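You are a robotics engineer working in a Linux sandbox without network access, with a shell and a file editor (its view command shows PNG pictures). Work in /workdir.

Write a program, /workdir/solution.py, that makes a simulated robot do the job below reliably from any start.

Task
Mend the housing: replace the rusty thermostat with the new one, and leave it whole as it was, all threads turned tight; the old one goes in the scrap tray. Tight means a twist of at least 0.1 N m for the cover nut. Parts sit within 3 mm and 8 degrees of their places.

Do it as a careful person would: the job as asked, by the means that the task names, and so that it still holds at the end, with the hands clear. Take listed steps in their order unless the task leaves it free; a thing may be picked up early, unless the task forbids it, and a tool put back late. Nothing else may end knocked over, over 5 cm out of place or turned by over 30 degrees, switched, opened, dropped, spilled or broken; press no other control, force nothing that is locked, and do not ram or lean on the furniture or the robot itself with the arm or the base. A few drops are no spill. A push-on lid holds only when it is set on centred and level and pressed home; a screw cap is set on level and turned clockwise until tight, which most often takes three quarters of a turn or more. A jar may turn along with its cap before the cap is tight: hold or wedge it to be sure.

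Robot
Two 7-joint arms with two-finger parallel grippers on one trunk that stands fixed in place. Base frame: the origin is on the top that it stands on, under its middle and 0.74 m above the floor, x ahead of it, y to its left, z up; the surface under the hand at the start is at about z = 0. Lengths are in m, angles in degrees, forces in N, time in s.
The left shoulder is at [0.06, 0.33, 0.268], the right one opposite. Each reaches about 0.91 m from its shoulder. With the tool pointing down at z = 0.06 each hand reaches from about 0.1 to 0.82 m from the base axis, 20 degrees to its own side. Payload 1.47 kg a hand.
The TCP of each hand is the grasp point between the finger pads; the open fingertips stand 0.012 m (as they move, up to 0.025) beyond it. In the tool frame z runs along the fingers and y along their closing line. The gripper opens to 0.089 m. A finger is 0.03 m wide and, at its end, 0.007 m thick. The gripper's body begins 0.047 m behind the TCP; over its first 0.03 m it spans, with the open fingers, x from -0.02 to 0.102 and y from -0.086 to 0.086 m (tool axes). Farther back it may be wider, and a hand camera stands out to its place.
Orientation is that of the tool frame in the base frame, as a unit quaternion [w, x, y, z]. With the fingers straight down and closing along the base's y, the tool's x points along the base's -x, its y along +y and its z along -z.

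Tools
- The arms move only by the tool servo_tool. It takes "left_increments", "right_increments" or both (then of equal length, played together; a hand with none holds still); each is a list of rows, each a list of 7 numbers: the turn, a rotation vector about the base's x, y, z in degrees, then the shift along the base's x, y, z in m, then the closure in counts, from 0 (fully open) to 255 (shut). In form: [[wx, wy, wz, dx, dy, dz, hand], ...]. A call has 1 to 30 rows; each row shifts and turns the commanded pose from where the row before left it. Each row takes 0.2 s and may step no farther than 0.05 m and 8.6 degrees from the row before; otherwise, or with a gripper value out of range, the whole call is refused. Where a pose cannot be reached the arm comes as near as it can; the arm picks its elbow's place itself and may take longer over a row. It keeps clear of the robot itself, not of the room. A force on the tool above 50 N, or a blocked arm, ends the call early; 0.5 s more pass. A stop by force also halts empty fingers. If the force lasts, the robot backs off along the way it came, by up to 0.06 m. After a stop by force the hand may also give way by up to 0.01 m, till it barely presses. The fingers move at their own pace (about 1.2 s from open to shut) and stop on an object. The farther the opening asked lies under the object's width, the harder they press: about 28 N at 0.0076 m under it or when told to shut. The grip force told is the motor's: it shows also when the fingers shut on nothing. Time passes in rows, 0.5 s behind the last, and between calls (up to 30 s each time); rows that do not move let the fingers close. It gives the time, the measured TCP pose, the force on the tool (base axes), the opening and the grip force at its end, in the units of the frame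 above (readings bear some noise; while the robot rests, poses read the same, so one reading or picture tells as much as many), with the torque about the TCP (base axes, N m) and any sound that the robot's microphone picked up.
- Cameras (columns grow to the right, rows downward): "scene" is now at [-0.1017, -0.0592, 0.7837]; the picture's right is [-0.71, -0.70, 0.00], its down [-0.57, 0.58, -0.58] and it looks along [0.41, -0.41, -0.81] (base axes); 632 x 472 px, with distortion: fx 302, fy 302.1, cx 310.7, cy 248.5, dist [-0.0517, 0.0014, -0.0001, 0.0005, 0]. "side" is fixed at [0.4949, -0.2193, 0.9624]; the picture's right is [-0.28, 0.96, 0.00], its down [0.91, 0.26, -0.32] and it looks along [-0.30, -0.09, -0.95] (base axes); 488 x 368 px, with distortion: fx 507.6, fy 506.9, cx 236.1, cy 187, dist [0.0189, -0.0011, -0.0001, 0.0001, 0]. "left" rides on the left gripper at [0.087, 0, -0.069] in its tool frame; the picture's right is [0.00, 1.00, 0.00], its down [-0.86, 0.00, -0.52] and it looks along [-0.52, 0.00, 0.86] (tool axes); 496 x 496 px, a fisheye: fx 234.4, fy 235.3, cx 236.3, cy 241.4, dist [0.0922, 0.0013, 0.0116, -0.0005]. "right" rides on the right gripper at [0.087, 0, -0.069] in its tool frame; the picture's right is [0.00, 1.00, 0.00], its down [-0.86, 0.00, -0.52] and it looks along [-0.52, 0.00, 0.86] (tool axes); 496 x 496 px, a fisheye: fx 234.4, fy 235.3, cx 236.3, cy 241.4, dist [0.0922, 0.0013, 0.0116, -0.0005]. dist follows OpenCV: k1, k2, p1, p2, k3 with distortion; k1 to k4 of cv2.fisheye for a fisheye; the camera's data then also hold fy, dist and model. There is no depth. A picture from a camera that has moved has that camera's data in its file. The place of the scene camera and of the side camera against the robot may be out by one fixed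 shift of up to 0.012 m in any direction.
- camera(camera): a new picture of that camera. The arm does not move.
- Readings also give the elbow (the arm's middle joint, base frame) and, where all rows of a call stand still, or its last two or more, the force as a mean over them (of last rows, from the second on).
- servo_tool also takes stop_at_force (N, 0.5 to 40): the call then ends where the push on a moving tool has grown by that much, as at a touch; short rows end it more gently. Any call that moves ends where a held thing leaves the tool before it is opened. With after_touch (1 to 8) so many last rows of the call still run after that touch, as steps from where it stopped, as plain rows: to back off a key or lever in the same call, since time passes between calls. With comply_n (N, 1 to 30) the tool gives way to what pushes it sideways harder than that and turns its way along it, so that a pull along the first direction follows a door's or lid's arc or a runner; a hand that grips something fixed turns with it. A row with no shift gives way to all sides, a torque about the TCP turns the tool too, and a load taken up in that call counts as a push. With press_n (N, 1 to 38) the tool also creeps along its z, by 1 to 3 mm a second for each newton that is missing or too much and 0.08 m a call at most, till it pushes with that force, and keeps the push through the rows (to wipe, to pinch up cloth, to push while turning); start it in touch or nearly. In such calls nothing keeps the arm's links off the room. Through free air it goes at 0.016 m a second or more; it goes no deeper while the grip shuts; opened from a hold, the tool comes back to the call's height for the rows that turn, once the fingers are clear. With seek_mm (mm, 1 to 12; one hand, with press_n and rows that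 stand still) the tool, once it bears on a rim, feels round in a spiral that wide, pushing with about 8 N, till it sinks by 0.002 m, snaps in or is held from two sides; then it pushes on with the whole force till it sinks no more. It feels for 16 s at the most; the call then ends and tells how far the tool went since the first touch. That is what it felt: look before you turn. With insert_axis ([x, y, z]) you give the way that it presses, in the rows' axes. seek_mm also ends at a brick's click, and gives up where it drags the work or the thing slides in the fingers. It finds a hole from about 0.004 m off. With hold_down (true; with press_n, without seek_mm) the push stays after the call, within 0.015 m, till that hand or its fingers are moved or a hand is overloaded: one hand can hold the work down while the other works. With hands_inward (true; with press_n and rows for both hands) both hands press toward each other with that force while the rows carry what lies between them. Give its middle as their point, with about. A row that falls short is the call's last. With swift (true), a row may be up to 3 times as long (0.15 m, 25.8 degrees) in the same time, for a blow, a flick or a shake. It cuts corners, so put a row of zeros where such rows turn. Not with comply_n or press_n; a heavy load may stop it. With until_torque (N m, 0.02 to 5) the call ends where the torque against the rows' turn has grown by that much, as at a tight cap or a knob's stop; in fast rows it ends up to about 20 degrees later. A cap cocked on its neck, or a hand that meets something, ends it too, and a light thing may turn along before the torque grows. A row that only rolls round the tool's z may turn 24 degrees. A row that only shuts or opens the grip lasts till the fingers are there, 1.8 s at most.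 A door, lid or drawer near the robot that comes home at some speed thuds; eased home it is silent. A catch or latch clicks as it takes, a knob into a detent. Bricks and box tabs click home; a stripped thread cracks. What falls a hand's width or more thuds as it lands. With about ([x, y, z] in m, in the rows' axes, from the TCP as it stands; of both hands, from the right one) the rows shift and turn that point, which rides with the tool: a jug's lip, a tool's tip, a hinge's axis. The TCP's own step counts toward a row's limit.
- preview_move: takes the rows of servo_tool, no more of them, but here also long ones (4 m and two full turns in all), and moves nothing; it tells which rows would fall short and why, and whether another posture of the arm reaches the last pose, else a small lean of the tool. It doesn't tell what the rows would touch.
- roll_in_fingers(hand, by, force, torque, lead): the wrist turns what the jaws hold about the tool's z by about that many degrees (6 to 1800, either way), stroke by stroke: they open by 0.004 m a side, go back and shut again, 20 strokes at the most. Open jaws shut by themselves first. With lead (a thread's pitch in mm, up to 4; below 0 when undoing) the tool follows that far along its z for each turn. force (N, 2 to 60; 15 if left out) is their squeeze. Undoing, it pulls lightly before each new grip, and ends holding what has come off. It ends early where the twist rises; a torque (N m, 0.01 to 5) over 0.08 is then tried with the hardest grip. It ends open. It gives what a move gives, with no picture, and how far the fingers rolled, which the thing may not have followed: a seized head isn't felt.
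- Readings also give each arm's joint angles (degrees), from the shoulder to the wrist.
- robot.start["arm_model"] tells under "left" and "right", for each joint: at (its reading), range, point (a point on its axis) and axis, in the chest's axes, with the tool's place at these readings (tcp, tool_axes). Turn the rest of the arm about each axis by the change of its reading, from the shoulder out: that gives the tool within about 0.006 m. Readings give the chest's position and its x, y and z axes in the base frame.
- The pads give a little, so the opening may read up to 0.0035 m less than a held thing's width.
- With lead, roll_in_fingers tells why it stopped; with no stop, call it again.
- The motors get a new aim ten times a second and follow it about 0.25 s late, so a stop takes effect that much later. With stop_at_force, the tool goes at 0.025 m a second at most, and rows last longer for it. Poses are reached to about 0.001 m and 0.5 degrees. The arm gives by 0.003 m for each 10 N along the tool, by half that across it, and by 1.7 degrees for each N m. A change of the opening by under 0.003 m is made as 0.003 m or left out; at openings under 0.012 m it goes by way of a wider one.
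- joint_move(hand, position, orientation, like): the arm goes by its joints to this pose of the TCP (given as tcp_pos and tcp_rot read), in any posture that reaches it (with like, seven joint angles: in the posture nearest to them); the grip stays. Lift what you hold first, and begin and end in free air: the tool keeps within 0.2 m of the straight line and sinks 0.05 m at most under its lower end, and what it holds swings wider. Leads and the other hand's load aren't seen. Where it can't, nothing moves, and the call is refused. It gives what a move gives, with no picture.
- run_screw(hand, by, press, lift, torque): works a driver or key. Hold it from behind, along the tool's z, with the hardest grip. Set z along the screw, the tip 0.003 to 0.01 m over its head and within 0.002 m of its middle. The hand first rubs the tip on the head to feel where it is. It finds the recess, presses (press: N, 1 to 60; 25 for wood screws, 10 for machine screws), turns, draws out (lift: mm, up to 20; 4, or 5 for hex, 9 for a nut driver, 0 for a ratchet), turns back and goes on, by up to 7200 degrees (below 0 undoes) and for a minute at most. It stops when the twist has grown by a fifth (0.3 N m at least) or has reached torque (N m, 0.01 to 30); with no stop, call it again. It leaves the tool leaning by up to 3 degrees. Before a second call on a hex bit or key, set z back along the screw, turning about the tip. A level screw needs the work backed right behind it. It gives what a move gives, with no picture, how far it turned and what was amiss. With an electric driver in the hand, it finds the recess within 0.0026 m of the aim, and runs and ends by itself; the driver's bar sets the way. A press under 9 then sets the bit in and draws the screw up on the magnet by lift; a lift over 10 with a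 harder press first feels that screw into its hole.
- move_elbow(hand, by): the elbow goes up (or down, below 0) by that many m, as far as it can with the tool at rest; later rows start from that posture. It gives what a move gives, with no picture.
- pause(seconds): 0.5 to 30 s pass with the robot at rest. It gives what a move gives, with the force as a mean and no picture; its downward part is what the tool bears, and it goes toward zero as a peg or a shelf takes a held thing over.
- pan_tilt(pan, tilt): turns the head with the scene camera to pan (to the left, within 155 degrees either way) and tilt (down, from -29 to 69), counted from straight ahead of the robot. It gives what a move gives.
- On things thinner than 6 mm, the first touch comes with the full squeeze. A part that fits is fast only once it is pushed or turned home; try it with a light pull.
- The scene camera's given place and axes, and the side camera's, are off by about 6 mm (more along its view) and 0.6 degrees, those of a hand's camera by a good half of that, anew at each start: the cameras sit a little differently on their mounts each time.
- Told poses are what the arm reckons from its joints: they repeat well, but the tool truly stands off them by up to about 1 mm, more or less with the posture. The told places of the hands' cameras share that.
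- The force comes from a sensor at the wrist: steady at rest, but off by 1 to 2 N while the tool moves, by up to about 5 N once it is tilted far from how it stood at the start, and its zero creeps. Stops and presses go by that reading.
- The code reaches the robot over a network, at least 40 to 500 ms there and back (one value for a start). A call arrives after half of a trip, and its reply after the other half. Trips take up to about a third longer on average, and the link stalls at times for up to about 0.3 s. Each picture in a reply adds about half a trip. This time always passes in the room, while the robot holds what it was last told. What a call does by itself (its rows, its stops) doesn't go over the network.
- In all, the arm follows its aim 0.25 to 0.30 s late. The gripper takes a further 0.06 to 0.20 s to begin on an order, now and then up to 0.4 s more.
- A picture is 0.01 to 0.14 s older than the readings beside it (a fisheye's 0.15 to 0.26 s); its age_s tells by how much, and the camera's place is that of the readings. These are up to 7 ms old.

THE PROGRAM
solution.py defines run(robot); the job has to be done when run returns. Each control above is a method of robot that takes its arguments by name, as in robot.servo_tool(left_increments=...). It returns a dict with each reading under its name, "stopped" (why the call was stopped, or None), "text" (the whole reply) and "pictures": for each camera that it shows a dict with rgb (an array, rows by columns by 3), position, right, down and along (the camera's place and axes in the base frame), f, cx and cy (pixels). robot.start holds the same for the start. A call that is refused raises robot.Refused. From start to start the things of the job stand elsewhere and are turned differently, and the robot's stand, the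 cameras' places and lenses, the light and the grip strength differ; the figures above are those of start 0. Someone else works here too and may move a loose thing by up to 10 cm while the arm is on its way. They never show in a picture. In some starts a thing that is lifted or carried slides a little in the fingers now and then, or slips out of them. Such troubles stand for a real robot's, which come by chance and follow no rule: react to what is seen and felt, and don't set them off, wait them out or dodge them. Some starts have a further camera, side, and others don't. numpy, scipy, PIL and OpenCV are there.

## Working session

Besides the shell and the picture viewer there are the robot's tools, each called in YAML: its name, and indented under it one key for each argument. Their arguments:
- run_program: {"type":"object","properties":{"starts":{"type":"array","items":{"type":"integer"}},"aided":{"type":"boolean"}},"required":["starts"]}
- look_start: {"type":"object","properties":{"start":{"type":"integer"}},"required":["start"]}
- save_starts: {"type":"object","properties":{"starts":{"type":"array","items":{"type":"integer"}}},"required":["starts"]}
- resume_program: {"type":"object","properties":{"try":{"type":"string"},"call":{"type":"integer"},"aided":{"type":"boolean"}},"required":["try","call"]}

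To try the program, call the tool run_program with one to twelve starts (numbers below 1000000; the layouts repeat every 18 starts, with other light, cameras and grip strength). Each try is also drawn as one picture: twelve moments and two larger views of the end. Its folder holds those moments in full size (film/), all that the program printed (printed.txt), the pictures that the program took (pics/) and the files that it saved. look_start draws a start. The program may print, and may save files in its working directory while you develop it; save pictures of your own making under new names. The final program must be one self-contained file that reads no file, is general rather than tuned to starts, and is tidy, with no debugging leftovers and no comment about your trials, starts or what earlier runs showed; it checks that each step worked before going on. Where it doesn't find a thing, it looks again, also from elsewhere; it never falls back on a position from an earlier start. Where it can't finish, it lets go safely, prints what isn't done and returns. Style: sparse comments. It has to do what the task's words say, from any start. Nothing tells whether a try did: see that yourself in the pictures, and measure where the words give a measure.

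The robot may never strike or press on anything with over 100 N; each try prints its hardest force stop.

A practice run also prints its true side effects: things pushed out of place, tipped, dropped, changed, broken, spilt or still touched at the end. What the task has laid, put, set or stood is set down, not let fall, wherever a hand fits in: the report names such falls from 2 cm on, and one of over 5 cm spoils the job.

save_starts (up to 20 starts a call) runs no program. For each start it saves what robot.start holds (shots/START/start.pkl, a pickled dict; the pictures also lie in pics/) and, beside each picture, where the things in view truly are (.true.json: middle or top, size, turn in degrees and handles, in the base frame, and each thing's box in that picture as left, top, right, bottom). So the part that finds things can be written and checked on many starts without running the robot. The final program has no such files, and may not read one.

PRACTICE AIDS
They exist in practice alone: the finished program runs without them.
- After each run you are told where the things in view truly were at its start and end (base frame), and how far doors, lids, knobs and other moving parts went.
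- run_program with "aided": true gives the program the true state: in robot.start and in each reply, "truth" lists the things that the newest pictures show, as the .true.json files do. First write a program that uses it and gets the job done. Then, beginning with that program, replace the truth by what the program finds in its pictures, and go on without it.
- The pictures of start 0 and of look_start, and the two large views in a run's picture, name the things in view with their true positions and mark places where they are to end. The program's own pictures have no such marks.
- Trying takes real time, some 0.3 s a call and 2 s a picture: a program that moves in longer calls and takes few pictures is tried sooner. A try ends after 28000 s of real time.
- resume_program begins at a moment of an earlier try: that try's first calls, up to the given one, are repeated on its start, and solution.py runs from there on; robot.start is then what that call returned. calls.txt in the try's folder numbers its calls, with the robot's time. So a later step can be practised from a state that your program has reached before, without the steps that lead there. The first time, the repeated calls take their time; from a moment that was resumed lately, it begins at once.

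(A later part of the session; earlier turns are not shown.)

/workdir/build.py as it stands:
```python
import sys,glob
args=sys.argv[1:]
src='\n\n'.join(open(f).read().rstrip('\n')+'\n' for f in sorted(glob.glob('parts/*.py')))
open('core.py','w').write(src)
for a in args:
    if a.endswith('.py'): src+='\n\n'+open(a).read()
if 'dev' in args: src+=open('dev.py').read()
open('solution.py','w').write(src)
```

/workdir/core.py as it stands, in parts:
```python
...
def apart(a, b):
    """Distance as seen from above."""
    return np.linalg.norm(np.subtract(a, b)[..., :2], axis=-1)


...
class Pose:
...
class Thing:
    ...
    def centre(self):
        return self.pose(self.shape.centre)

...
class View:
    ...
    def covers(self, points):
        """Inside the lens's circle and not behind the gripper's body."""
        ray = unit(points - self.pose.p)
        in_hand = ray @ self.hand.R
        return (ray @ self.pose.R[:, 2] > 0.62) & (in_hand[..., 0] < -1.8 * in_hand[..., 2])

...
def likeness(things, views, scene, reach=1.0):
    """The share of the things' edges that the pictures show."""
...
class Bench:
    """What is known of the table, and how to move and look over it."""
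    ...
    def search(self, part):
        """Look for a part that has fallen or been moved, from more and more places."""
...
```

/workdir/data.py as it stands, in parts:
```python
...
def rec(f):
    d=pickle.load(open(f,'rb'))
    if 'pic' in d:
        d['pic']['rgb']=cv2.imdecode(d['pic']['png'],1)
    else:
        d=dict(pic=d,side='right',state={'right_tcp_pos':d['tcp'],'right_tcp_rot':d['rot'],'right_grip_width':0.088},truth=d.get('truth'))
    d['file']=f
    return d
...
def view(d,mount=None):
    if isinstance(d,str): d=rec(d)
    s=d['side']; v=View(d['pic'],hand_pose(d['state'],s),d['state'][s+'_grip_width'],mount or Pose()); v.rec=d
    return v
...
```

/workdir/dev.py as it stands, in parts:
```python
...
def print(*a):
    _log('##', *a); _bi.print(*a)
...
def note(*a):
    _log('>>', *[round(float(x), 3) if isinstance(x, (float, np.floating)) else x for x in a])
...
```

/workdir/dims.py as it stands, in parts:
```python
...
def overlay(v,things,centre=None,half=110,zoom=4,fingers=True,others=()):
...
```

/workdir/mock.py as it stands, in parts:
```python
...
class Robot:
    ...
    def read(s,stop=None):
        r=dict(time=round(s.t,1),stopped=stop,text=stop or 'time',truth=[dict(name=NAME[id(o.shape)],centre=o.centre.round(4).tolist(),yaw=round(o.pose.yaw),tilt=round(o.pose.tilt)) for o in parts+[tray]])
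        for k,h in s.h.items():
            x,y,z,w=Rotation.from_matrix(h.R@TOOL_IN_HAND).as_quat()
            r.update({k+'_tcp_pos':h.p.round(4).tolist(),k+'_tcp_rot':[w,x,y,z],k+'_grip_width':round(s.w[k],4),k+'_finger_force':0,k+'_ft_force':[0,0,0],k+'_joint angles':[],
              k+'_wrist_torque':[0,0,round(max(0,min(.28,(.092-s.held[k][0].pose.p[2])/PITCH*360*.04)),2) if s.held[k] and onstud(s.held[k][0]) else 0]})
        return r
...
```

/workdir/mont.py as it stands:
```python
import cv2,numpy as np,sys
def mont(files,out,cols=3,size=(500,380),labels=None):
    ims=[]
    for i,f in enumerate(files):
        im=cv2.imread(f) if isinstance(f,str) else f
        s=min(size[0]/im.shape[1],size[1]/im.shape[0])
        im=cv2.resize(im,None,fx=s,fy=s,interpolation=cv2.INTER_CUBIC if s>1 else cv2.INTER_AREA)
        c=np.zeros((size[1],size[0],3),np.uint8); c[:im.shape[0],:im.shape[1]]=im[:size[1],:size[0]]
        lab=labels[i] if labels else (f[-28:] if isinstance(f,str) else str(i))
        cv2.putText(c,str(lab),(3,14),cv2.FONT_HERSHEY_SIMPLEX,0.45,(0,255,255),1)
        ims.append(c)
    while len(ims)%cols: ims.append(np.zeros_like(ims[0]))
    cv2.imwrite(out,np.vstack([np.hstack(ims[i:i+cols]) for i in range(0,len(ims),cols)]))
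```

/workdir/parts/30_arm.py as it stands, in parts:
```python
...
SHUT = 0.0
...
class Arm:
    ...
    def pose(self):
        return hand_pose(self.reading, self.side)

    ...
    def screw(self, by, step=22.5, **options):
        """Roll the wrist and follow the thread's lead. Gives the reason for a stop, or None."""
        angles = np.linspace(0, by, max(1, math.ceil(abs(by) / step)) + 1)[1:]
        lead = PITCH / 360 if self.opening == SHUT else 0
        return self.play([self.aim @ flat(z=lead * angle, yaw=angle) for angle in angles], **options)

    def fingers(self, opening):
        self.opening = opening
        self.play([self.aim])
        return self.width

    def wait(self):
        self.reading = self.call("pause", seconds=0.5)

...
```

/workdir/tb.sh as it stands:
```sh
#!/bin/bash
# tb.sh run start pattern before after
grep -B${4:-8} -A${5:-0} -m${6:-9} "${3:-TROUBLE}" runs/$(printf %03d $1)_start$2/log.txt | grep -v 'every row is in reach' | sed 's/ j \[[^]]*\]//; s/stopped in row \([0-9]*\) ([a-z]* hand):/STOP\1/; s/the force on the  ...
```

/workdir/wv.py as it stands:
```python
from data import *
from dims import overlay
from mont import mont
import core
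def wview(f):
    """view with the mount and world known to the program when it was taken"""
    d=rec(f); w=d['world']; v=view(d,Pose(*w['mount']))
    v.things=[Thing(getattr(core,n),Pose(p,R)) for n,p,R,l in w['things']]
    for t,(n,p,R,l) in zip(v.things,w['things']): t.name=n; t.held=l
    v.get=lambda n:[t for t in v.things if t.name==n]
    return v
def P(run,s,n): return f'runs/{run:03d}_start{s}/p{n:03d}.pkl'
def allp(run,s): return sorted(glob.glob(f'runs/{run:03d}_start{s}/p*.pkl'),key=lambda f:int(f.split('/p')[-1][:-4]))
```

```bash
cd /workdir
grep -n 'torque gr' runs/018_start7/log.txt | cut -c1-150; grep -n 'torque gr' -A24 runs/018_start7/log.txt | head -32 | cut -c1-150
cat > exp_t.py <<'E'
def run(robot):
    b=Bench(robot); a=b.arm; a.opening=SHUT
    def rd(tag):
        v=[]
        for i in range(4):
            a.wait(); v.append(a.twist)
        n=min([t for t in a.reading['truth'] if t['name']=='cover nut'],key=lambda t:apart(t['centre'],a.pose.p))
        note(tag,'hand',round(a.pose.yaw,1),'nut',n['yaw'],v,'w',a.width,a.reading['right_finger_force'],a.reading['right_ft_force'])
    rd('start')
    note([t for t in a.reading['truth'] if t['name']=='cover nut'])
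    for i in range(14):
        a.screw(-2); rd('cw')
    a.fingers(.024); rd('open')
    a.screw(14); a.fingers(SHUT); rd('regrip')
    for i in range(7):
        a.screw(-2); rd('cw')
    a.fingers(.024); rd('open')
    a.screw(10); a.fingers(SHUT); rd('regrip')
    for i in range(12):
        a.screw(2); rd('ccw')
E
python3 build.py exp_t.py dev
```

```text
553:395 servo r n23 g255 {'until_torque': 0.08} t 774.4 [0.261, -0.0682, 0.1196] yaw -119.3 tilt 0.1 F [0.6, 0.9, 0.1] Tz -0.08 w 0.0133 25.4 j [44, -
696:499 servo r n23 g255 {'until_torque': 0.08} t 967.3 [0.2611, 0.0274, 0.1196] yaw -179.4 tilt 0.2 F [0.0, 0.6, 0.8] Tz -0.09 w 0.0129 24.8 j [30, -
553:395 servo r n23 g255 {'until_torque': 0.08} t 774.4 [0.261, -0.0682, 0.1196] yaw -119.3 tilt 0.1 F [0.6, 0.9, 0.1] Tz -0.08 w 0.0133 25.4 j [44, -
554-      T nut (0.26, -0.068, 0.099) 30.0 0
555-396 pause r  {'seconds': 0.5} t 775.9 [0.261, -0.0682, 0.1196] yaw -119.2 tilt 0.1 F [0.7, 0.4, 0.2] Tz -0.08 w 0.0133 25.3 j [44, -18, 9, 154, 4,
556-397 servo r n1 g255  t 777.0 [0.261, -0.0682, 0.1196] yaw -121.1 tilt 0.1 F [0.1, -0.1, 0.7] Tz 0.15 w 0.0133 25.0 j [43, -18, 9, 154, 4, 43, -10]
557-      T nut (0.26, -0.068, 0.099) 29.0 0
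558-398 pause r  {'seconds': 0.5} t 778.5 [0.261, -0.0682, 0.1196] yaw -121.2 tilt 0.1 F [-0.1, 0.1, 0.7] Tz 0.15 w 0.0133 24.6 j [43, -18, 9, 154, 4,
559-399 servo r n1 g255  t 779.6 [0.261, -0.0682, 0.1196] yaw -123.1 tilt 0.1 F [0.4, 0.5, 0.0] Tz 0.18 w 0.0133 24.5 j [43, -18, 10, 154, 4, 43, -8] 
560-      T nut (0.26, -0.068, 0.099) 28.0 0
561-400 pause r  {'seconds': 0.5} t 781.0 [0.261, -0.0682, 0.1196] yaw -123.2 tilt 0.1 F [0.4, 0.2, 0.3] Tz 0.09 w 0.0133 24.9 j [43, -18, 10, 154, 4,
562-401 servo r n1 g255  t 782.2 [0.261, -0.0682, 0.1196] yaw -125.0 tilt 0.1 F [0.3, -0.1, 0.5] Tz 0.2 w 0.0133 24.8 j [43, -18, 10, 154, 4, 43, -6] 
563-      T nut (0.26, -0.068, 0.099) 27.0 0
564-402 pause r  {'seconds': 0.5} t 783.6 [0.261, -0.0682, 0.1196] yaw -125.1 tilt 0.1 F [0.1, 0.0, 0.9] Tz 0.1 w 0.0133 25.4 j [43, -18, 10, 154, 4, 
565-403 servo r n1 g255  t 784.8 [0.2612, -0.0682, 0.1197] yaw -126.7 tilt 0.1 F [0.3, 0.2, 0.4] Tz 0.24 w 0.0133 24.9 j [42, -18, 10, 154, 4, 43, -4]
566-      T nut (0.26, -0.068, 0.099) 26.0 0
567-404 pause r  {'seconds': 0.5} t 786.2 [0.2612, -0.0683, 0.1197] yaw -126.9 tilt 0.2 F [0.2, -0.3, 0.8] Tz 0.1 w 0.0133 25.1 j [42, -18, 10, 154, 5
568-      T nut (0.26, -0.068, 0.099) 25.0 0
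569-405 servo r n1 g255  t 787.4 [0.2613, -0.0682, 0.1197] yaw -128.8 tilt 0.3 F [0.7, -0.1, 0.5] Tz 0.22 w 0.0133 25.4 j [42, -18, 11, 154, 5, 43, -2
570-      T nut (0.26, -0.068, 0.099) 24.0 0
571-406 pause r  {'seconds': 0.5} t 788.9 [0.2613, -0.0682, 0.1197] yaw -129.0 tilt 0.3 F [0.6, 0.4, 0.3] Tz 0.14 w 0.0133 25.0 j [42, -18, 11, 154, 5
572-407 servo r n1 g255  t 790.0 [0.2613, -0.0682, 0.1197] yaw -130.8 tilt 0.2 F [0.2, -0.4, 0.6] Tz 0.24 w 0.0136 24.7 j [42, -18, 11, 154, 5, 43, 0]
573-408 pause r  {'seconds': 0.5} t 791.5 [0.2613, -0.0682, 0.1197] yaw -131.0 tilt 0.2 F [-0.1, -0.6, 1.2] Tz 0.13 w 0.0136 24.5 j [42, -18, 11, 154,
574-409 servo r n1 g255  t 792.6 [0.2613, -0.0682, 0.1197] yaw -132.9 tilt 0.2 F [0.1, -0.9, 1.2] Tz 0.24 w 0.0136 25.1 j [42, -18, 11, 154, 5, 43, 2]
575-410 pause r  {'seconds': 0.5} t 794.0 [0.2613, -0.0682, 0.1197] yaw -133.0 tilt 0.2 F [0.2, -0.1, 0.3] Tz 0.17 w 0.0136 24.9 j [42, -18, 11, 154, 
576->> tight [-0.08, 0.15, 0.09, 0.1, 0.1, 0.14, 0.13, 0.17] 0.092
577-411 servo r n1 g186  t 795.6 [0.2613, -0.0682, 0.1196] yaw -133.1 tilt 0.2 F [-0.2, 0.3, 0.2] Tz 0.0 w 0.0241 0.1 j [42, -18, 11, 154, 5, 43, 2] 
--
696:499 servo r n23 g255 {'until_torque': 0.08} t 967.3 [0.2611, 0.0274, 0.1196] yaw -179.4 tilt 0.2 F [0.0, 0.6, 0.8] Tz -0.09 w 0.0129 24.8 j [30, -
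697-      T nut (0.26, 0.028, 0.099) 91.0 0
698-500 pause r  {'seconds': 0.5} t 968.7 [0.2611, 0.0274, 0.1196] yaw -179.2 tilt 0.2 F [0.0, -0.2, 0.8] Tz -0.07 w 0.0129 25.1 j [30, -2, 31, 139, 2
699-501 servo r n1 g255  t 969.9 [0.2611, 0.0274, 0.1196] yaw 179.3 tilt 0.2 F [0.0, 0.6, 0.0] Tz 0.12 w 0.0133 24.9 j [30, -2, 31, 139, 2, 43, 60] 
700-      T nut (0.26, 0.028, 0.099) 90.0 0
701-502 pause r  {'seconds': 0.5} t 971.3 [0.2611, 0.0274, 0.1196] yaw 179.2 tilt 0.2 F [-0.1, 0.3, 0.6] Tz 0.02 w 0.0133 25.3 j [30, -2, 31, 139, 2, 
```

resume_program:
  try: "018_start7"
  call: 395
  aided: true

```text
start 7: the program ran to its end; ended at 1041 s after 191 calls; force stops 0; side effects: stat nut1 is still touched; picture: runs/019_start7/film.png
truly, at the start (base frame, m): new thermostat middle [0.341, 0.035, 0.024], turned -23.0 degrees; outlet cover middle [0.26, -0.02, 0.093], turned -90.0 degrees; cover nut middle [0.26, 0.028, 0.099], turned -90.0 degrees; cover nut middle [0.26, -0.068, 0.099], turned -90.0 degrees; rusty thermostat middle [0.26, -0.02, 0.057], turned -90.0 degrees; stat scrap top [0.124, -0.16, 0.004], turned -85.0 degrees; thermostat housing leaflet middle [0.509, 0.075, 0.133], turned -95.0 degrees; scrap tray middle [0.124, -0.16, 0.018], turned -85.0 degrees
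truly, at the end (base frame, m): new thermostat middle [0.261, -0.02, 0.057], turned -90.0 degrees; outlet cover middle [0.261, -0.02, 0.093], turned -90.0 degrees; cover nut middle [0.139, 0.0, 0.007], turned -60.0 degrees; cover nut middle [0.26, -0.068, 0.099], turned 25.0 degrees; rusty thermostat middle [0.125, -0.161, 0.028], turned -25.0 degrees; stat scrap top [0.124, -0.16, 0.004], turned -85.0 degrees; scrap tray middle [0.124, -0.16, 0.018], turned -85.0 degrees; thermostat housing leaflet middle [0.509, 0.075, 0.133], turned -95.0 degrees; blue banded camshaft middle [0.319, 0.52, 0.033], turned -90.0 degrees; red banded camshaft middle [0.383, 0.52, 0.033], turned -90.0 degrees; bearing bridge middle [0.257, 0.563, 0.009], turned 0.0 degrees; bearing bridge middle [0.207, 0.563, 0.009], turned 0.0 degrees; flange nut middle [0.257, 0.447, 0.007], turned -90.0 degrees; flange nut middle [0.207, 0.447, 0.007], turned -90.0 degrees; flange nut middle [0.257, 0.401, 0.007], turned -90.0 degrees; flange nut middle [0.207, 0.401, 0.007], turned -90.0 degrees
```

```bash
cd /workdir && grep '^>>' runs/019_start7/log.txt | cut -c1-420
```

```text
>> start hand -119.2 nut 30.0 [-0.07, -0.04, -0.05, -0.04] w 0.013 24.8 [0.2, 0.3, 0.6]
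>> [{'name': 'cover nut', 'centre': [0.139, 0.0, 0.007], 'size': [0.017, 0.017, 0.013], 'yaw': -60.0, 'tilt': 0, 'foot_top_z': [0.0, 0.013]}, {'name': 'cover nut', 'centre': [0.26, -0.068, 0.099], 'size': [0.017, 0.017, 0.013], 'yaw': 30.0, 'tilt': 0, 'foot_top_z': [0.092, 0.105]}]
>> cw hand -121.3 nut 29.0 [0.01, 0.05, 0.04, 0.09] w 0.013 25.0 [0.2, 0.2, 0.5]
>> cw hand -123.1 nut 28.0 [0.06, 0.06, 0.07, 0.13] w 0.013 25.1 [0.2, 0.1, 0.0]
>> cw hand -125.0 nut 27.0 [0.15, 0.1, 0.12, 0.17] w 0.013 24.6 [0.5, 0.7, 0.0]
>> cw hand -127.0 nut 25.0 [0.13, 0.22, 0.16, 0.11] w 0.013 25.0 [0.2, 0.0, 0.2]
>> cw hand -129.1 nut 25.0 [0.12, 0.22, 0.14, 0.18] w 0.014 24.9 [0.2, 0.3, 0.2]
>> cw hand -130.9 nut 24.0 [0.18, 0.17, 0.17, 0.18] w 0.014 24.6 [0.4, 0.2, 0.4]
>> cw hand -133.0 nut 24.0 [0.09, 0.19, 0.13, 0.15] w 0.014 24.6 [-0.2, -0.1, 0.2]
>> cw hand -135.0 nut 24.0 [0.2, 0.11, 0.09, 0.11] w 0.014 25.3 [0.3, 0.4, 0.6]
>> cw hand -136.9 nut 24.0 [0.13, 0.07, 0.17, 0.08] w 0.014 25.0 [0.2, 0.3, 0.1]
>> cw hand -138.9 nut 24.0 [0.08, 0.15, 0.12, 0.16] w 0.014 24.4 [-0.1, 0.4, 0.4]
>> cw hand -141.2 nut 23.0 [0.11, 0.14, 0.05, 0.07] w 0.014 25.0 [0.4, 0.3, 0.4]
>> cw hand -143.1 nut 23.0 [0.09, 0.07, 0.14, 0.09] w 0.014 24.9 [-0.1, -0.1, 0.3]
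>> cw hand -145.0 nut 23.0 [0.11, 0.14, 0.06, 0.0] w 0.015 25.5 [0.0, -0.1, 0.4]
>> cw hand -147.2 nut 23.0 [0.1, 0.04, 0.02, 0.05] w 0.015 24.8 [-0.3, -0.3, 0.8]
>> open hand -147.2 nut 23.0 [-0.01, -0.01, 0.0, -0.01] w 0.024 0.1 [-0.1, 0.2, 0.3]
>> regrip hand -133.0 nut 23.0 [0.08, 0.12, 0.1, 0.1] w 0.014 25.1 [-0.5, 0.9, 0.1]
>> cw hand -135.1 nut 23.0 [0.18, 0.09, 0.12, 0.07] w 0.014 25.3 [0.1, -0.3, 0.4]
>> cw hand -136.9 nut 23.0 [0.06, 0.14, 0.15, 0.05] w 0.014 24.7 [0.0, 0.1, 0.2]
>> cw hand -139.1 nut 22.0 [0.14, 0.04, 0.1, 0.06] w 0.014 25.3 [0.4, 0.3, 0.1]
>> cw hand -141.1 nut 22.0 [0.18, 0.06, 0.05, 0.07] w 0.014 24.7 [0.0, 0.1, 0.5]
>> cw hand -143.0 nut 22.0 [0.12, 0.13, 0.15, 0.14] w 0.014 24.7 [0.1, 0.0, 0.9]
>> cw hand -144.8 nut 22.0 [0.12, 0.11, 0.06, 0.07] w 0.014 25.0 [0.2, 0.6, 0.0]
>> cw hand -147.2 nut 22.0 [0.12, 0.07, 0.12, 0.03] w 0.015 25.2 [0.0, 0.0, 0.7]
>> open hand -147.2 nut 22.0 [-0.01, -0.01, -0.01, -0.01] w 0.024 0.0 [0.0, 0.5, 0.3]
>> regrip hand -136.9 nut 22.0 [0.11, 0.09, 0.12, 0.14] w 0.014 24.7 [0.3, 0.8, 0.2]
>> ccw hand -135.2 nut 22.0 [0.19, 0.18, 0.14, 0.15] w 0.014 25.1 [0.5, 0.0, 0.5]
>> ccw hand -133.0 nut 22.0 [0.18, 0.2, 0.09, 0.14] w 0.014 24.9 [0.3, 3.8, 0.2]
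>> ccw hand -131.1 nut 21.0 [0.16, 0.15, 0.17, 0.13] w 0.013 24.9 [0.4, 0.5, 0.5]
>> ccw hand -129.4 nut 21.0 [0.01, 0.0, 0.05, 0.1] w 0.013 24.6 [-0.4, 3.2, 0.2]
>> ccw hand -127.3 nut 22.0 [-0.06, -0.04, -0.02, -0.05] w 0.013 24.3 [0.7, 1.3, 0.3]
>> ccw hand -125.5 nut 22.0 [-0.17, -0.07, -0.13, -0.12] w 0.013 25.0 [0.2, 3.8, 0.1]
>> ccw hand -123.5 nut 23.0 [-0.13, -0.12, -0.17, -0.1] w 0.014 25.1 [-0.2, 0.3, 0.6]
>> ccw hand -121.5 nut 23.0 [-0.15, -0.15, -0.08, -0.1] w 0.014 24.7 [0.4, 1.0, 0.1]
>> ccw hand -119.7 nut 24.0 [-0.07, -0.1, -0.1, -0.1] w 0.014 25.0 [0.0, 0.2, 0.3]
>> ccw hand -117.5 nut 24.0 [-0.08, -0.1, -0.13, -0.07] w 0.014 24.9 [0.0, 0.0, 0.7]
>> ccw hand -115.6 nut 24.0 [-0.15, -0.11, -0.12, -0.07] w 0.014 24.7 [-0.5, -0.3, 1.5]
>> ccw hand -113.5 nut 25.0 [-0.05, -0.05, -0.13, -0.04] w 0.014 25.0 [0.0, 0.6, 0.4]
```

```bash
cd /workdir; python3 - <<'E'
import re,glob
for f in sorted(glob.glob('runs/018*/log.txt')):
    L=open(f).read().split('\n')
    for i,l in enumerate(L):
        if 'torque gr' in l:
            y0=float(re.search(r'yaw (\S+)',l).group(1)); out=[re.search(r'row (\d+)',l).group(1), re.search(r' w \S+ (\S+)',l).group(1)]; j=i+1; ny=[]
            while not L[j].startswith('>>'):
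                if 'servo' in L[j]: out.append(re.search(r'Tz (\S+)',L[j]).group(1))
                if 'T nut' in L[j]: ny.append(int(float(L[j].split()[-2]))%60)
                j+=1
            print(f[9:16],' '.join(out),ny)
E
grep -h -m1 -A4 '>> nut on stud' runs/018_start7/log.txt | cut -c1-150;  grep -h 'sound\|crack\|thud\|click' runs/018*/log.txt | cut -c1-30,150-400 | head; for s in 2 3 4 5 6 7 8 9 10 11 12 14; do grep -m1 'g255' runs/018_start$s/log.txt | sed 's/.* w //; s/ j.*//'; done | tr '\n' ';'
```

```text
start10 2 27.7 0.17 0.18 0.22 0.25 [28, 27, 26, 25, 24, 23]
start10 23 27.8 0.13 0.12 0.11 0.2 0.24 [29, 28, 26, 25, 24, 22]
start11 10 27.8 0.13 0.2 0.2 [27, 26, 25]
start11 3 28.1 0.12 0.15 0.15 0.21 0.2 0.21 0.28 [27, 26, 25, 23, 22, 21, 19, 18]
start12 3 27.9 0.11 0.13 0.23 0.23 0.24 [29, 28, 27, 26, 25, 24]
start12 23 27.3 0.13 0.17 0.18 0.21 0.26 0.25 [30, 29, 27, 26, 24, 23, 21]
start2/ 23 28.0 0.12 0.19 0.18 0.24 0.27 [31, 30, 29, 28, 27, 25, 24]
start2/ 20 28.1 0.16 0.2 0.17 0.26 0.26 [7, 6, 5, 3, 2, 1, 0]
start4/ 23 28.3 0.11 0.13 0.15 0.23 0.23 0.29 [28, 27, 26, 25, 24, 23, 22, 21]
start4/ 3 28.2 0.08 0.13 0.14 0.16 0.25 0.24 0.27 [30, 29, 27, 26, 24, 23, 21, 20]
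start5/ 23 27.6 0.17 0.1 0.21 [29, 28, 27, 26]
start5/ 7 28.4 0.09 0.13 0.18 0.16 0.16 [52, 51, 50, 49, 48, 47, 46]
start6/ 23 28.0 0.06 0.16 0.2 0.15 0.23 0.23 [32, 33, 31, 29, 28, 26, 25, 23]
start6/ 23 28.0 0.12 0.17 0.21 0.21 0.22 0.29 [35, 33, 31, 30, 29, 27, 26]
start7/ 10 25.4 0.15 0.18 0.2 0.24 0.22 0.24 0.24 [30, 29, 28, 27, 26, 25, 24]
start7/ 23 24.8 0.12 0.17 0.16 0.18 0.21 0.25 0.25 [31, 30, 28, 27, 25, 24, 23, 22]
start9/ 23 27.8 0.17 0.21 0.21 0.23 0.3 0.31 [29, 30, 29, 27, 26, 25, 23]
start9/ 23 28.0 0.09 0.19 0.16 0.23 0.24 0.21 [30, 29, 27, 25, 24, 23, 22, 21]
>> nut on stud [-48.84  -0.67  92.  ] -1.17
48 servo r n1 g186  t 107.0 [0.2616, -0.069, 0.1496] yaw 119.0 tilt 0.3 F [-0.2, -0.1, 0.2] Tz 0.01 w 0.0235 0.0 j [30, -23, 22, 152, 11, 50, 104] 
49 servo r n10 g186 {'stop_at_force': 5} t 110.0 [0.2614, -0.0691, 0.1203] yaw 119.0 tilt 0.3 F [0.0, 0.1, 0.3] Tz 0.01 w 0.0235 0.1 j [30, -19, 23, 1
50 servo r n1 g255  t 111.5 [0.2614, -0.069, 0.1206] yaw 119.1 tilt 0.3 F [-0.9, -0.3, 0.9] Tz 0.07 w 0.0133 24.9 j [30, -19, 23, 154, 11, 44, 105] 
51 servo r n8 g255  t 114.1 [0.2607, -0.0678, 0.1209] yaw -60.7 tilt 0.3 F [-3.0, 3.5, 0.2] Tz 0.01 w 0.0133 24.9 j [57, -17, -5, 154, -2, 43, -66] 
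0.0133 27.6;0.0128 27.5;0.0137 27.5;0.0131 27.9;0.0131 27.7;0.0133 24.9;0.0131 27.9;0.0129 28.0;0.0132 27.9;0.0133 27.9;0.0133 28.2;0.0133 27.5;
```

```bash
cd /workdir && grep -h '>> hold' runs/018*/log.txt runs/016*/log.txt | sed 's/>> hold //; s/ thermostat//' | python3 -c "
import sys,re,collections
d=collections.defaultdict(list)
for l in sys.stdin:
    n=l.split()[0]; v=[float(x) for x in re.findall(r'-?\d+\.?\d*',l)]
    d[n].append('%.2f/%.2f %+.1f'%(v[0],v[1],v[4]))
for n in d: print(n,' | '.join(d[n]))
"; grep -h '>> lower' runs/018*/log.txt runs/016*/log.txt | sed 's/>> lower //; s/ thermostat//' | python3 -c "
import sys,re,collections
d=collections.defaultdict(list)
for l in sys.stdin:
    n=l.split()[0]; v=[float(x) for x in re.findall(r'-?\d+\.?\d*',l)]
    d[n].append('%s%+.1f'%('*' if any(v[:3]) else '',v[3]))
for n in d: print(n,' '.join(d[n]))
"; grep -h '>> found' runs/018*/log.txt | sed 's/array//g; s/np.float64//g; s/  */ /g' | cut -c1-220
```

```text
nut 0.60/0.58 +0.4 | 0.51/0.51 +0.1 | 0.29/0.29 -0.1 | 0.54/0.45 +0.7 | 0.47/0.48 -0.2 | 0.65/0.62 -0.2 | 0.43/0.43 -0.0 | 0.50/0.26 +2.0 | 0.69/0.27 -1.9 | 0.43/0.18 +1.8 | 0.40/0.41 -0.2 | 0.55/0.49 +0.6 | 0.71/0.71 +0.1 | 0.52/0.29 +2.0 | 0.66/0.66 -0.2 | 0.69/0.61 +0.5 | 0.57/0.48 -0.6 | 0.59/0.41 +0.7 | 0.76/0.67 -0.6 | 0.68/0.31 +1.5 | 0.62/0.43 +0.5 | 0.76/0.44 +0.8 | 0.40/0.39 +0.6 | 0.68/0.63 +0.2 | 0.72/0.62 +0.6 | 0.76/0.41 -1.2 | 0.48/0.43 +0.8 | 0.63/0.29 +1.6 | 0.46/0.37 +0.8 | 0.62/0.52 +0.5 | 0.47/0.47 +0.0 | 0.61/0.28 +1.5 | 0.65/0.50 +0.8 | 0.69/0.56 +0.7 | 0.57/0.56 -0.0 | 0.65/0.33 +1.2 | 0.69/0.66 +0.1 | 0.67/0.62 +0.4 | 0.65/0.55 +0.6 | 0.56/0.53 -0.1 | 0.69/0.35 +1.1 | 0.67/0.40 +1.0 | 0.60/0.57 +0.5 | 0.64/0.60 +0.6 | 0.50/0.50 +0.2 | 0.56/0.50 +0.5 | 0.68/0.54 +0.6 | 0.51/0.49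 +0.3 | 0.63/0.58 -0.3 | 0.49/0.45 -1.2 | 0.73/0.54 +0.7 | 0.52/0.42 +0.6
cover 0.58/0.55 +0.4 | 0.59/0.56 +0.6 | 0.65/0.58 +0.8 | 0.65/0.48 +1.4 | 0.61/0.56 -0.0 | 0.58/0.56 +0.5 | 0.65/0.61 +0.2 | 0.68/0.67 +0.4 | 0.71/0.68 +0.5 | 0.67/0.46 +0.6 | 0.66/0.61 +0.2 | 0.61/0.57 +0.6 | 0.69/0.69 +0.2 | 0.65/0.57 +0.7 | 0.69/0.55 +1.0 | 0.66/0.21 -5.4 | 0.66/0.40 -2.4 | 0.69/0.66 +0.3 | 0.70/0.65 +0.7 | 0.68/0.60 +0.6 | 0.70/0.64 +0.1 | 0.70/0.63 +0.8 | 0.73/0.53 +1.0 | 0.70/0.61 +0.6 | 0.69/0.57 +0.8 | 0.64/0.61 +0.1 | 0.66/0.52 +0.9
rusty 0.56/0.52 -0.7 | 0.60/0.53 -0.5 | 0.63/0.56 -0.7 | 0.63/0.53 -0.8 | 0.61/0.48 -0.3 | 0.64/0.61 -0.7 | 0.65/0.59 -1.0 | 0.66/0.66 -0.3 | 0.62/0.61 -0.7 | 0.63/0.54 -0.5 | 0.69/0.31 -4.8 | 0.61/0.55 +0.1 | 0.62/0.54 -0.0 | 0.60/0.13 -11.3 | 0.64/0.60 +0.8 | 0.60/0.53 +1.0 | 0.76/0.75 -0.3 | 0.67/0.64 +0.7 | 0.73/0.71 +0.5 | 0.79/0.76 -0.2
new 0.65/0.56 -0.4 | 0.73/0.62 +1.2 | 0.58/0.49 +0.2 | 0.72/0.65 -0.2 | 0.69/0.62 +1.1 | 0.70/0.66 +0.9 | 0.58/0.47 +0.2 | 0.66/0.61 +0.4 | 0.71/0.63 +0.8 | 0.58/0.57 +0.9 | 0.74/0.72 +0.2 | 0.69/0.66 +0.3
nut -0.3 -0.2 -0.2 +1.4 -0.0 -0.1 +1.9 +2.2 -0.0 +0.5 -0.3 +0.0 +0.4 +0.6 -0.2 -0.6 +0.2 +1.5 +1.0 +1.9 +0.1 +0.1 +0.0 +0.0 +0.0 +1.3 -0.3 +3.0 -1.0 -0.4 -0.0 +2.3 -0.0 -0.5 +1.3 +1.4 -0.4 +0.1 -0.3 +0.1 +1.0 +0.7 -0.1 +0.3 +0.1 +0.0 -0.8 -0.2 +0.4 +0.1 -0.3 -0.2
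cover -0.2 +37.7 *+37.4 *+36.9 *+37.3 *+0.1 +0.2 +1.0 +0.4 +0.4 +0.3 +0.2 +0.6 +0.5 +0.4 +0.4 +0.3 +0.1 +6.4 +1.1 +38.0 *+0.9 -0.0 +0.3 -0.0 +0.2 +0.3 -0.1 +0.6 -0.4 +0.3 +1.2
rusty +0.6 -0.0 +0.3 +0.4 +0.5 +0.5 +0.3 +0.2 +0.5 -0.1 -0.0 +0.0 +0.4 +0.3 +0.2 -0.2 +0.3
new +0.1 +1.7 *+2.2 *+2.0 *+1.7 *+1.4 +0.8 +1.5 +1.7 +0.0 -0.4 -0.4 +1.0 +0.4 +1.0 +0.4
>> found [(([ 0.26, -0.02, 0. ]), 90.1, (0.66)), (([ 0.45, -0.04, 0. ]), -100.8, (0.6)), (([ 0.15, -0.16, 0. ]), 120.7, (0.61)), (([0.27, 0.14, 0. ]), -0.0, (0.78)), (([0.08, 0.1 , 0. ]), 5.7, (0.72))]
>> found [(([ 0.26, -0.02, 0. ]), 89.9, (0.67)), (([0.49, 0.01, 0. ]), -101.3, (0.59)), (([ 0.22, -0.22, 0. ]), 88.7, (0.54)), (([0.27, 0.15, 0. ]), -0.2, (0.76)), (([ 0.1 , -0.07, 0. ]), 114.7, (0.66))]
>> found [(([ 0.26, -0.02, 0. ]), 89.6, (0.52)), (([ 0.52, -0.08, 0. ]), -72.1, (0.58)), (([ 0.24, -0.23, -0. ]), 77.7, (0.42)), (([0.27, 0.14, 0. ]), -0.1, (0.66)), (([0.18, 0.15, 0. ]), 108.4, (0.6))]
>> found [(([ 0.21, -0.17, 0. ]), 90.0, (0.72)), (([ 0.52, -0.22, 0. ]), -86.6, (0.78)), (([ 0.21, -0.37, 0. ]), 59.3, (0.68)), (([ 0.22, -0.01, 0. ]), -0.1, (0.78)), (([ 0.08, -0.18, 0. ]), 46.0, (0.7))]
>> found [(([ 0.26, -0.02, 0. ]), 89.6, (0.58)), (([ 0.52, -0.11, 0. ]), -70.6, (0.7)), (([ 0.19, -0.22, 0. ]), 117.3, (0.59)), (([0.28, 0.15, 0. ]), -0.1, (0.76)), (([0.3 , 0.07, 0.01]), 46.7, (0.61))]
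>> found [(([ 0.26, -0.02, 0. ]), 89.8, (0.56)), (([0.55, 0.03, 0. ]), -78.1, (0.49)), (([ 0.32, -0.26, -0. ]), 98.0, (0.64)), (([0.27, 0.15, 0. ]), 0.1, (0.68)), (([ 0.17, -0.11, 0. ]), 38.5, (0.58))]
>> found [(([ 0.26, -0.02, 0. ]), 89.7, (0.67)), (([0.56, 0.07, 0. ]), -85.9, (0.67)), (([ 0.13, -0.09, 0. ]), 82.9, (0.66)), (([0.28, 0.15, 0. ]), -0.2, (0.77)), (([ 0.35, -0.11, -0. ]), 155.4, (0.59))]
>> found [(([ 0.26, -0.02, 0. ]), 89.8, (0.65)), (([ 0.55, -0.13, 0. ]), -87.0, (0.76)), (([ 0.22, -0.25, 0. ]), 91.4, (0.58)), (([0.28, 0.15, 0. ]), -0.2, (0.76)), (([0.37, 0.22, 0. ]), 31.6, (0.64))]
>> found [(([ 0.26, -0.02, -0. ]), 89.9, (0.6)), (([ 0.5 , -0.04, 0. ]), -94.7, (0.6)), (([ 0.13, -0.11, 0. ]), 116.3, (0.59)), (([ 0.28, 0.15, -0. ]), 0.0, (0.71)), (([0.19, 0.17, 0. ]), 8.1, (0.63))]
>> found [(([ 0.26, -0.02, 0. ]), 90.3, (0.67)), (([0.51, 0.07, 0. ]), -94.9, (0.63)), (([ 0.13, -0.16, 0. ]), 94.5, (0.7)), None, (([0.34, 0.03, 0. ]), 69.1, (0.68))]
>> found [(([ 0.26, -0.02, 0. ]), 90.0, (0.67)), (([ 0.55, -0.13, 0. ]), -90.5, (0.77)), (([ 0.15, -0.18, 0. ]), 64.3, (0.65)), (([0.27, 0.15, 0. ]), -0.0, (0.73)), (([0.17, 0.14, 0. ]), 14.5, (0.67))]
>> found [(([ 0.21, -0.07, -0. ]), 90.1, (0.66)), (([0.44, 0.04, 0. ]), -83.6, (0.63)), (([ 0.07, -0.15, 0. ]), 88.2, (0.73)), None, (([0.15, 0.06, 0. ]), 35.2, (0.63))]
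```

```bash
cd /workdir && cat > slides.py <<'E'
import re,glob,sys,numpy as np
for f in sorted(glob.glob(f'runs/{int(sys.argv[1]):03d}*/log.txt')):
    L=open(f).read().split('\n'); ref=None; P={}; hand=None; out=[]
    def flush():
        global ref
        if hand is None: return
        n,p,w,ff,yaw,kind=hand
        if ff<15 or w<0.005 or not P:
            if ref and ff>15: out.append(f'{n}:{ref[0]} DROP')
            ref=None; return
        name,c=min(((k,c) for k in P for c in P[k][-1:] if not ref or k==ref[0]),key=lambda kc:np.linalg.norm(kc[1]-p+[0,0,.028]))
        d=(c-p)[2]
        if ref is None: ref=[name,d]
        elif abs(d-ref[1])>0.0022 and np.linalg.norm((c-p)[:2])<.03: out.append(f'{n}:{name} {1e3*(d-ref[1]):.0f} ({kind})'); ref[1]=d
    for l in L:
        m=re.match(r'(\d+) (servo . \S+|pause).* t \S+ (\[.*?\]) yaw (\S+).* w (\S+) (\S+) j',l)
        if m: flush(); hand=(int(m[1]),np.array(eval(m[3])),float(m[5]),float(m[6]),float(m[4]),m[2][-3:]+('g' if 'stop_at' in l else ''))
        m=re.match(r' +T (\S+) (\(.*?\))',l)
        if m: P.setdefault(m[1],[]).append(np.array(eval(m[2])))
    print(f.split('/')[1],out)
E
python3 slides.py 18;python3 slides.py 16; ./tb.sh 18 8 'TROUBLE stopped' 0 60 1 | grep -v 'pause\|camera' | head -40
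```

```text
018_start10 ['451:nut -3 ( n8)']
018_start11 []
018_start12 []
018_start14 []
018_start2 []
018_start3 []
018_start4 []
018_start5 []
018_start6 ['215:cover -5 (n20g)', '288:old -6 ( n9)', '354:cover -3 (n13)']
018_start7 []
018_start8 ['329:cover -24 (n17g)', '331:cover DROP']
018_start9 ['262:old -12 (n17g)']
016_start0 []
016_start1 []
016_start14 []
016_start2 []
>> TROUBLE STOP10 the held thing left the tool; the commanded pose is now the measured one
      T cover (0.356, -0.022, 0.035) -86.0 7
      T nut (0.405, -0.075, 0.007) -76.0 0
333 servo r n1 g226  t 522.2 [0.2591, -0.0185, 0.1702] yaw -150.2 tilt 0.0 F [0.2, -0.1, 0.4] Tz -0.01 w 0.0099 0.1 
334 servo r n10 g226 {sf10} t 524.8 [0.2589, -0.0182, 0.2211] yaw -150.2 tilt 0.1 F [0.2, -0.3, 0.0] Tz -0.01 w 0.0099 0.1 
335 servo r n1 g0  t 526.9 [0.2589, -0.0181, 0.2208] yaw -150.2 tilt 0.0 F [0.2, -0.2, -0.1] Tz -0.01 w 0.0883 0.0 
337 servo r n18 g0  t 531.2 [0.3499, -0.239, 0.1701] yaw 87.4 tilt 0.2 F [0.1, -0.1, -0.1] Tz 0.0 w 0.0883 0.0 
341 servo r n16 g0  t 536.4 [0.3498, -0.2392, 0.17] yaw -162.6 tilt 0.3 F [0.2, 0.2, 0.0] Tz 0.0 w 0.0883 0.0 
345 servo r n16 g0  t 541.6 [0.3502, -0.2388, 0.17] yaw -52.5 tilt 0.0 F [0.0, -0.2, -0.1] Tz 0.0 w 0.0883 0.0 
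349 servo r n30 g0  t 550.8 [0.3502, -0.2394, 0.2799] yaw 87.2 tilt 0.3 F [0.1, 0.0, -0.3] Tz 0.0 w 0.0883 0.1 
350 servo r n1 g0  t 551.6 [0.3502, -0.2393, 0.28] yaw 87.5 tilt 0.3 F [0.1, 0.0, -0.2] Tz 0.01 w 0.0883 0.1 
354 servo r n16 g0  t 556.8 [0.3501, -0.2383, 0.2806] yaw -162.4 tilt 0.0 F [0.2, -0.1, 0.4] Tz 0.0 w 0.0883 0.0 
358 servo r n16 g0  t 562.0 [0.3498, -0.2388, 0.2801] yaw -52.7 tilt 0.2 F [-0.2, 0.2, 0.2] Tz 0.0 w 0.0883 0.0 
362 servo r n26 g0  t 570.5 [0.2999, -0.58, 0.3798] yaw 134.8 tilt 0.1 F [0.0, 0.5, 0.1] Tz 0.0 w 0.0883 0.0 
363 servo l n1 g0  t 571.3 [0.3003, 0.58, 0.3799] yaw -135.0 tilt 0.1 F [0.3, 0.0, -0.2] Tz 0.01 w 0.089 0.1 
365 servo l n30 g0  t 578.0 [0.2595, -0.0195, 0.3071] yaw 9.8 tilt 0.2 F [-0.1, 0.2, 0.3] Tz 0.01 w 0.089 0.0 
366 servo l n4 g0  t 579.4 [0.2598, -0.0195, 0.1603] yaw 9.9 tilt 0.3 F [0.0, 0.4, 0.1] Tz 0.01 w 0.089 0.1 
370 servo l n16 g0  t 584.6 [0.2603, -0.0194, 0.1595] yaw 120.0 tilt 0.0 F [0.1, 0.2, 0.0] Tz 0.01 w 0.089 0.1 
374 servo l n16 g0  t 589.8 [0.26, -0.0195, 0.1594] yaw -130.1 tilt 0.1 F [0.0, 0.2, 0.4] Tz 0.01 w 0.089 0.0 
377 servo l n1 g0  t 592.2 [0.26, -0.0196, 0.1593] yaw -130.2 tilt 0.1 F [-0.2, 0.2, 0.3] Tz 0.01 w 0.089 0.0 
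379 servo l n30 g0  t 599.0 [0.3499, -0.2392, 0.1698] yaw 6.8 tilt 0.2 F [0.4, 0.5, 0.0] Tz 0.01 w 0.089 0.1 
383 servo l n16 g0  t 604.2 [0.3504, -0.2387, 0.1704] yaw 117.1 tilt 0.4 F [0.1, 0.4, 0.0] Tz 0.01 w 0.089 0.0 
387 servo l n16 g0  t 609.4 [0.3499, -0.2387, 0.17] yaw -133.0 tilt 0.2 F [0.1, 0.3, -0.1] Tz 0.01 w 0.089 0.1 
```

```bash
cd /workdir && python3 - <<'E'
from wv import *
ims=[];L=[]
for s,lo,hi in((8,332,370),(3,270,300)):
    for f in allp(18,s):
        n=int(f[-7:-4])
        if lo<=n<=hi:
            v=wview(f); t=v.get('COVER' if s==8 else 'NEW')
            ims.append(overlay(v,t,half=150,zoom=1.5)); L.append(f'{s} {n} {t[0].centre.round(3)} {t[0].pose.tilt:.0f}')
print(L); mont(ims[:4]+ims[-4:],'tmp/m.png',4,(450,450),L[:4]+L[-4:])
E
```

```text
['8 339 [ 0.35  -0.239  0.081] 0', '8 343 [ 0.35  -0.239  0.081] 0', '8 347 [ 0.35  -0.239  0.081] 0', '8 352 [ 0.35  -0.239  0.081] 0', '8 356 [ 0.35  -0.239  0.081] 0', '8 360 [ 0.35  -0.239  0.081] 0', '8 368 [ 0.35  -0.239  0.081] 0', '3 270 [ 0.162 -0.114  0.025] 9', '3 278 [ 0.162 -0.114  0.025] 9', '3 282 [ 0.162 -0.114  0.025] 9', '3 286 [ 0.162 -0.114  0.025] 9', '3 300 [ 0.273 -0.018  0.024] 2']
```

View /workdir/tmp/m.png

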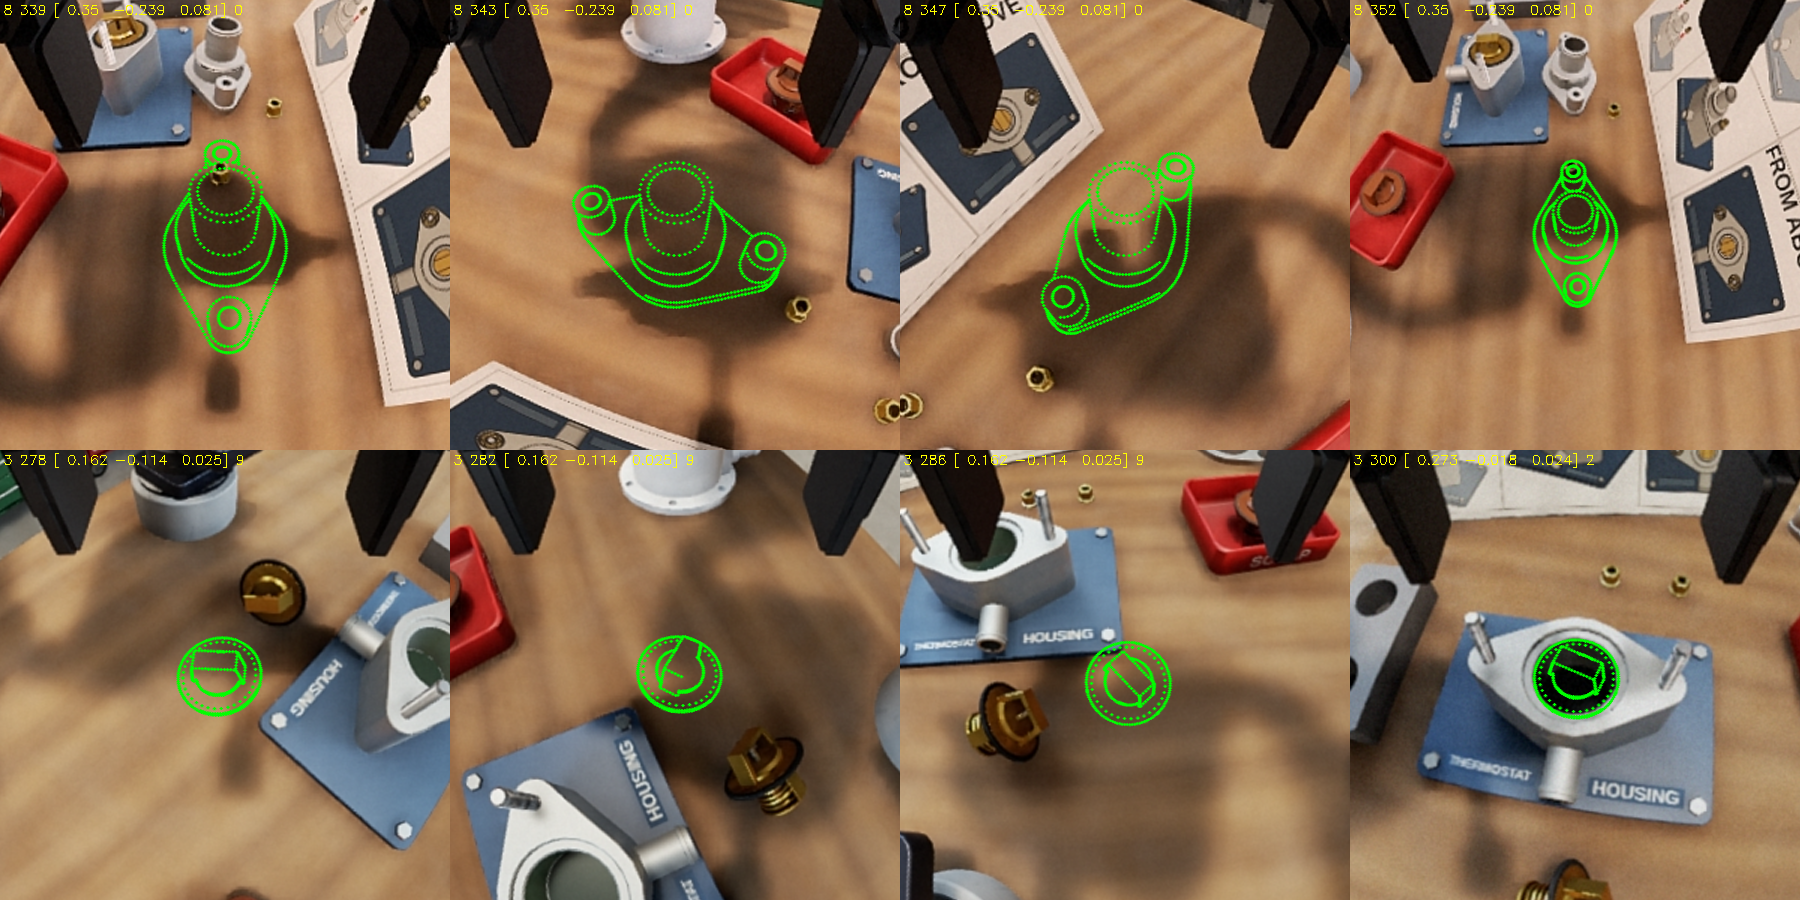

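```bash
cd /workdir
python3 - <<'E'
from wv import *
ims=[];L=[]
for s in (12,11):
    F=allp(18,s); later=wview(F[8]); t=later.get('TRAY')[0]
    M={}
    for f in F[::-1]:
        d=rec(f); M.setdefault(d['side'],Pose(*d['world']['mount']))
    for f in F[:4]:
        d=rec(f); v=view(d,M[d['side']])
        if v.covers(t.centre[None])[0] and d['side']=='right':
            ims.append(overlay(v,[t],half=50,zoom=4.5)); L.append(f'{s} {d["side"]} {likeness([t],[v],[]):.2f}')
    n=0
    for f in F[8:]:
        v=wview(f); t=v.get('TRAY')[0]
        if apart(t.pose.p,v.hand.p)<0.03 and n<2:
            n+=1; ims.append(overlay(v,[t]+v.get('OLD')*(n==1),half=150,zoom=1.5)); L.append(f'{s} {likeness([t],[v],v.get("OLD")):.2f}')
mont(ims,'tmp/m.png',4,(450,450),L)
E
```

```text
(no output)
```

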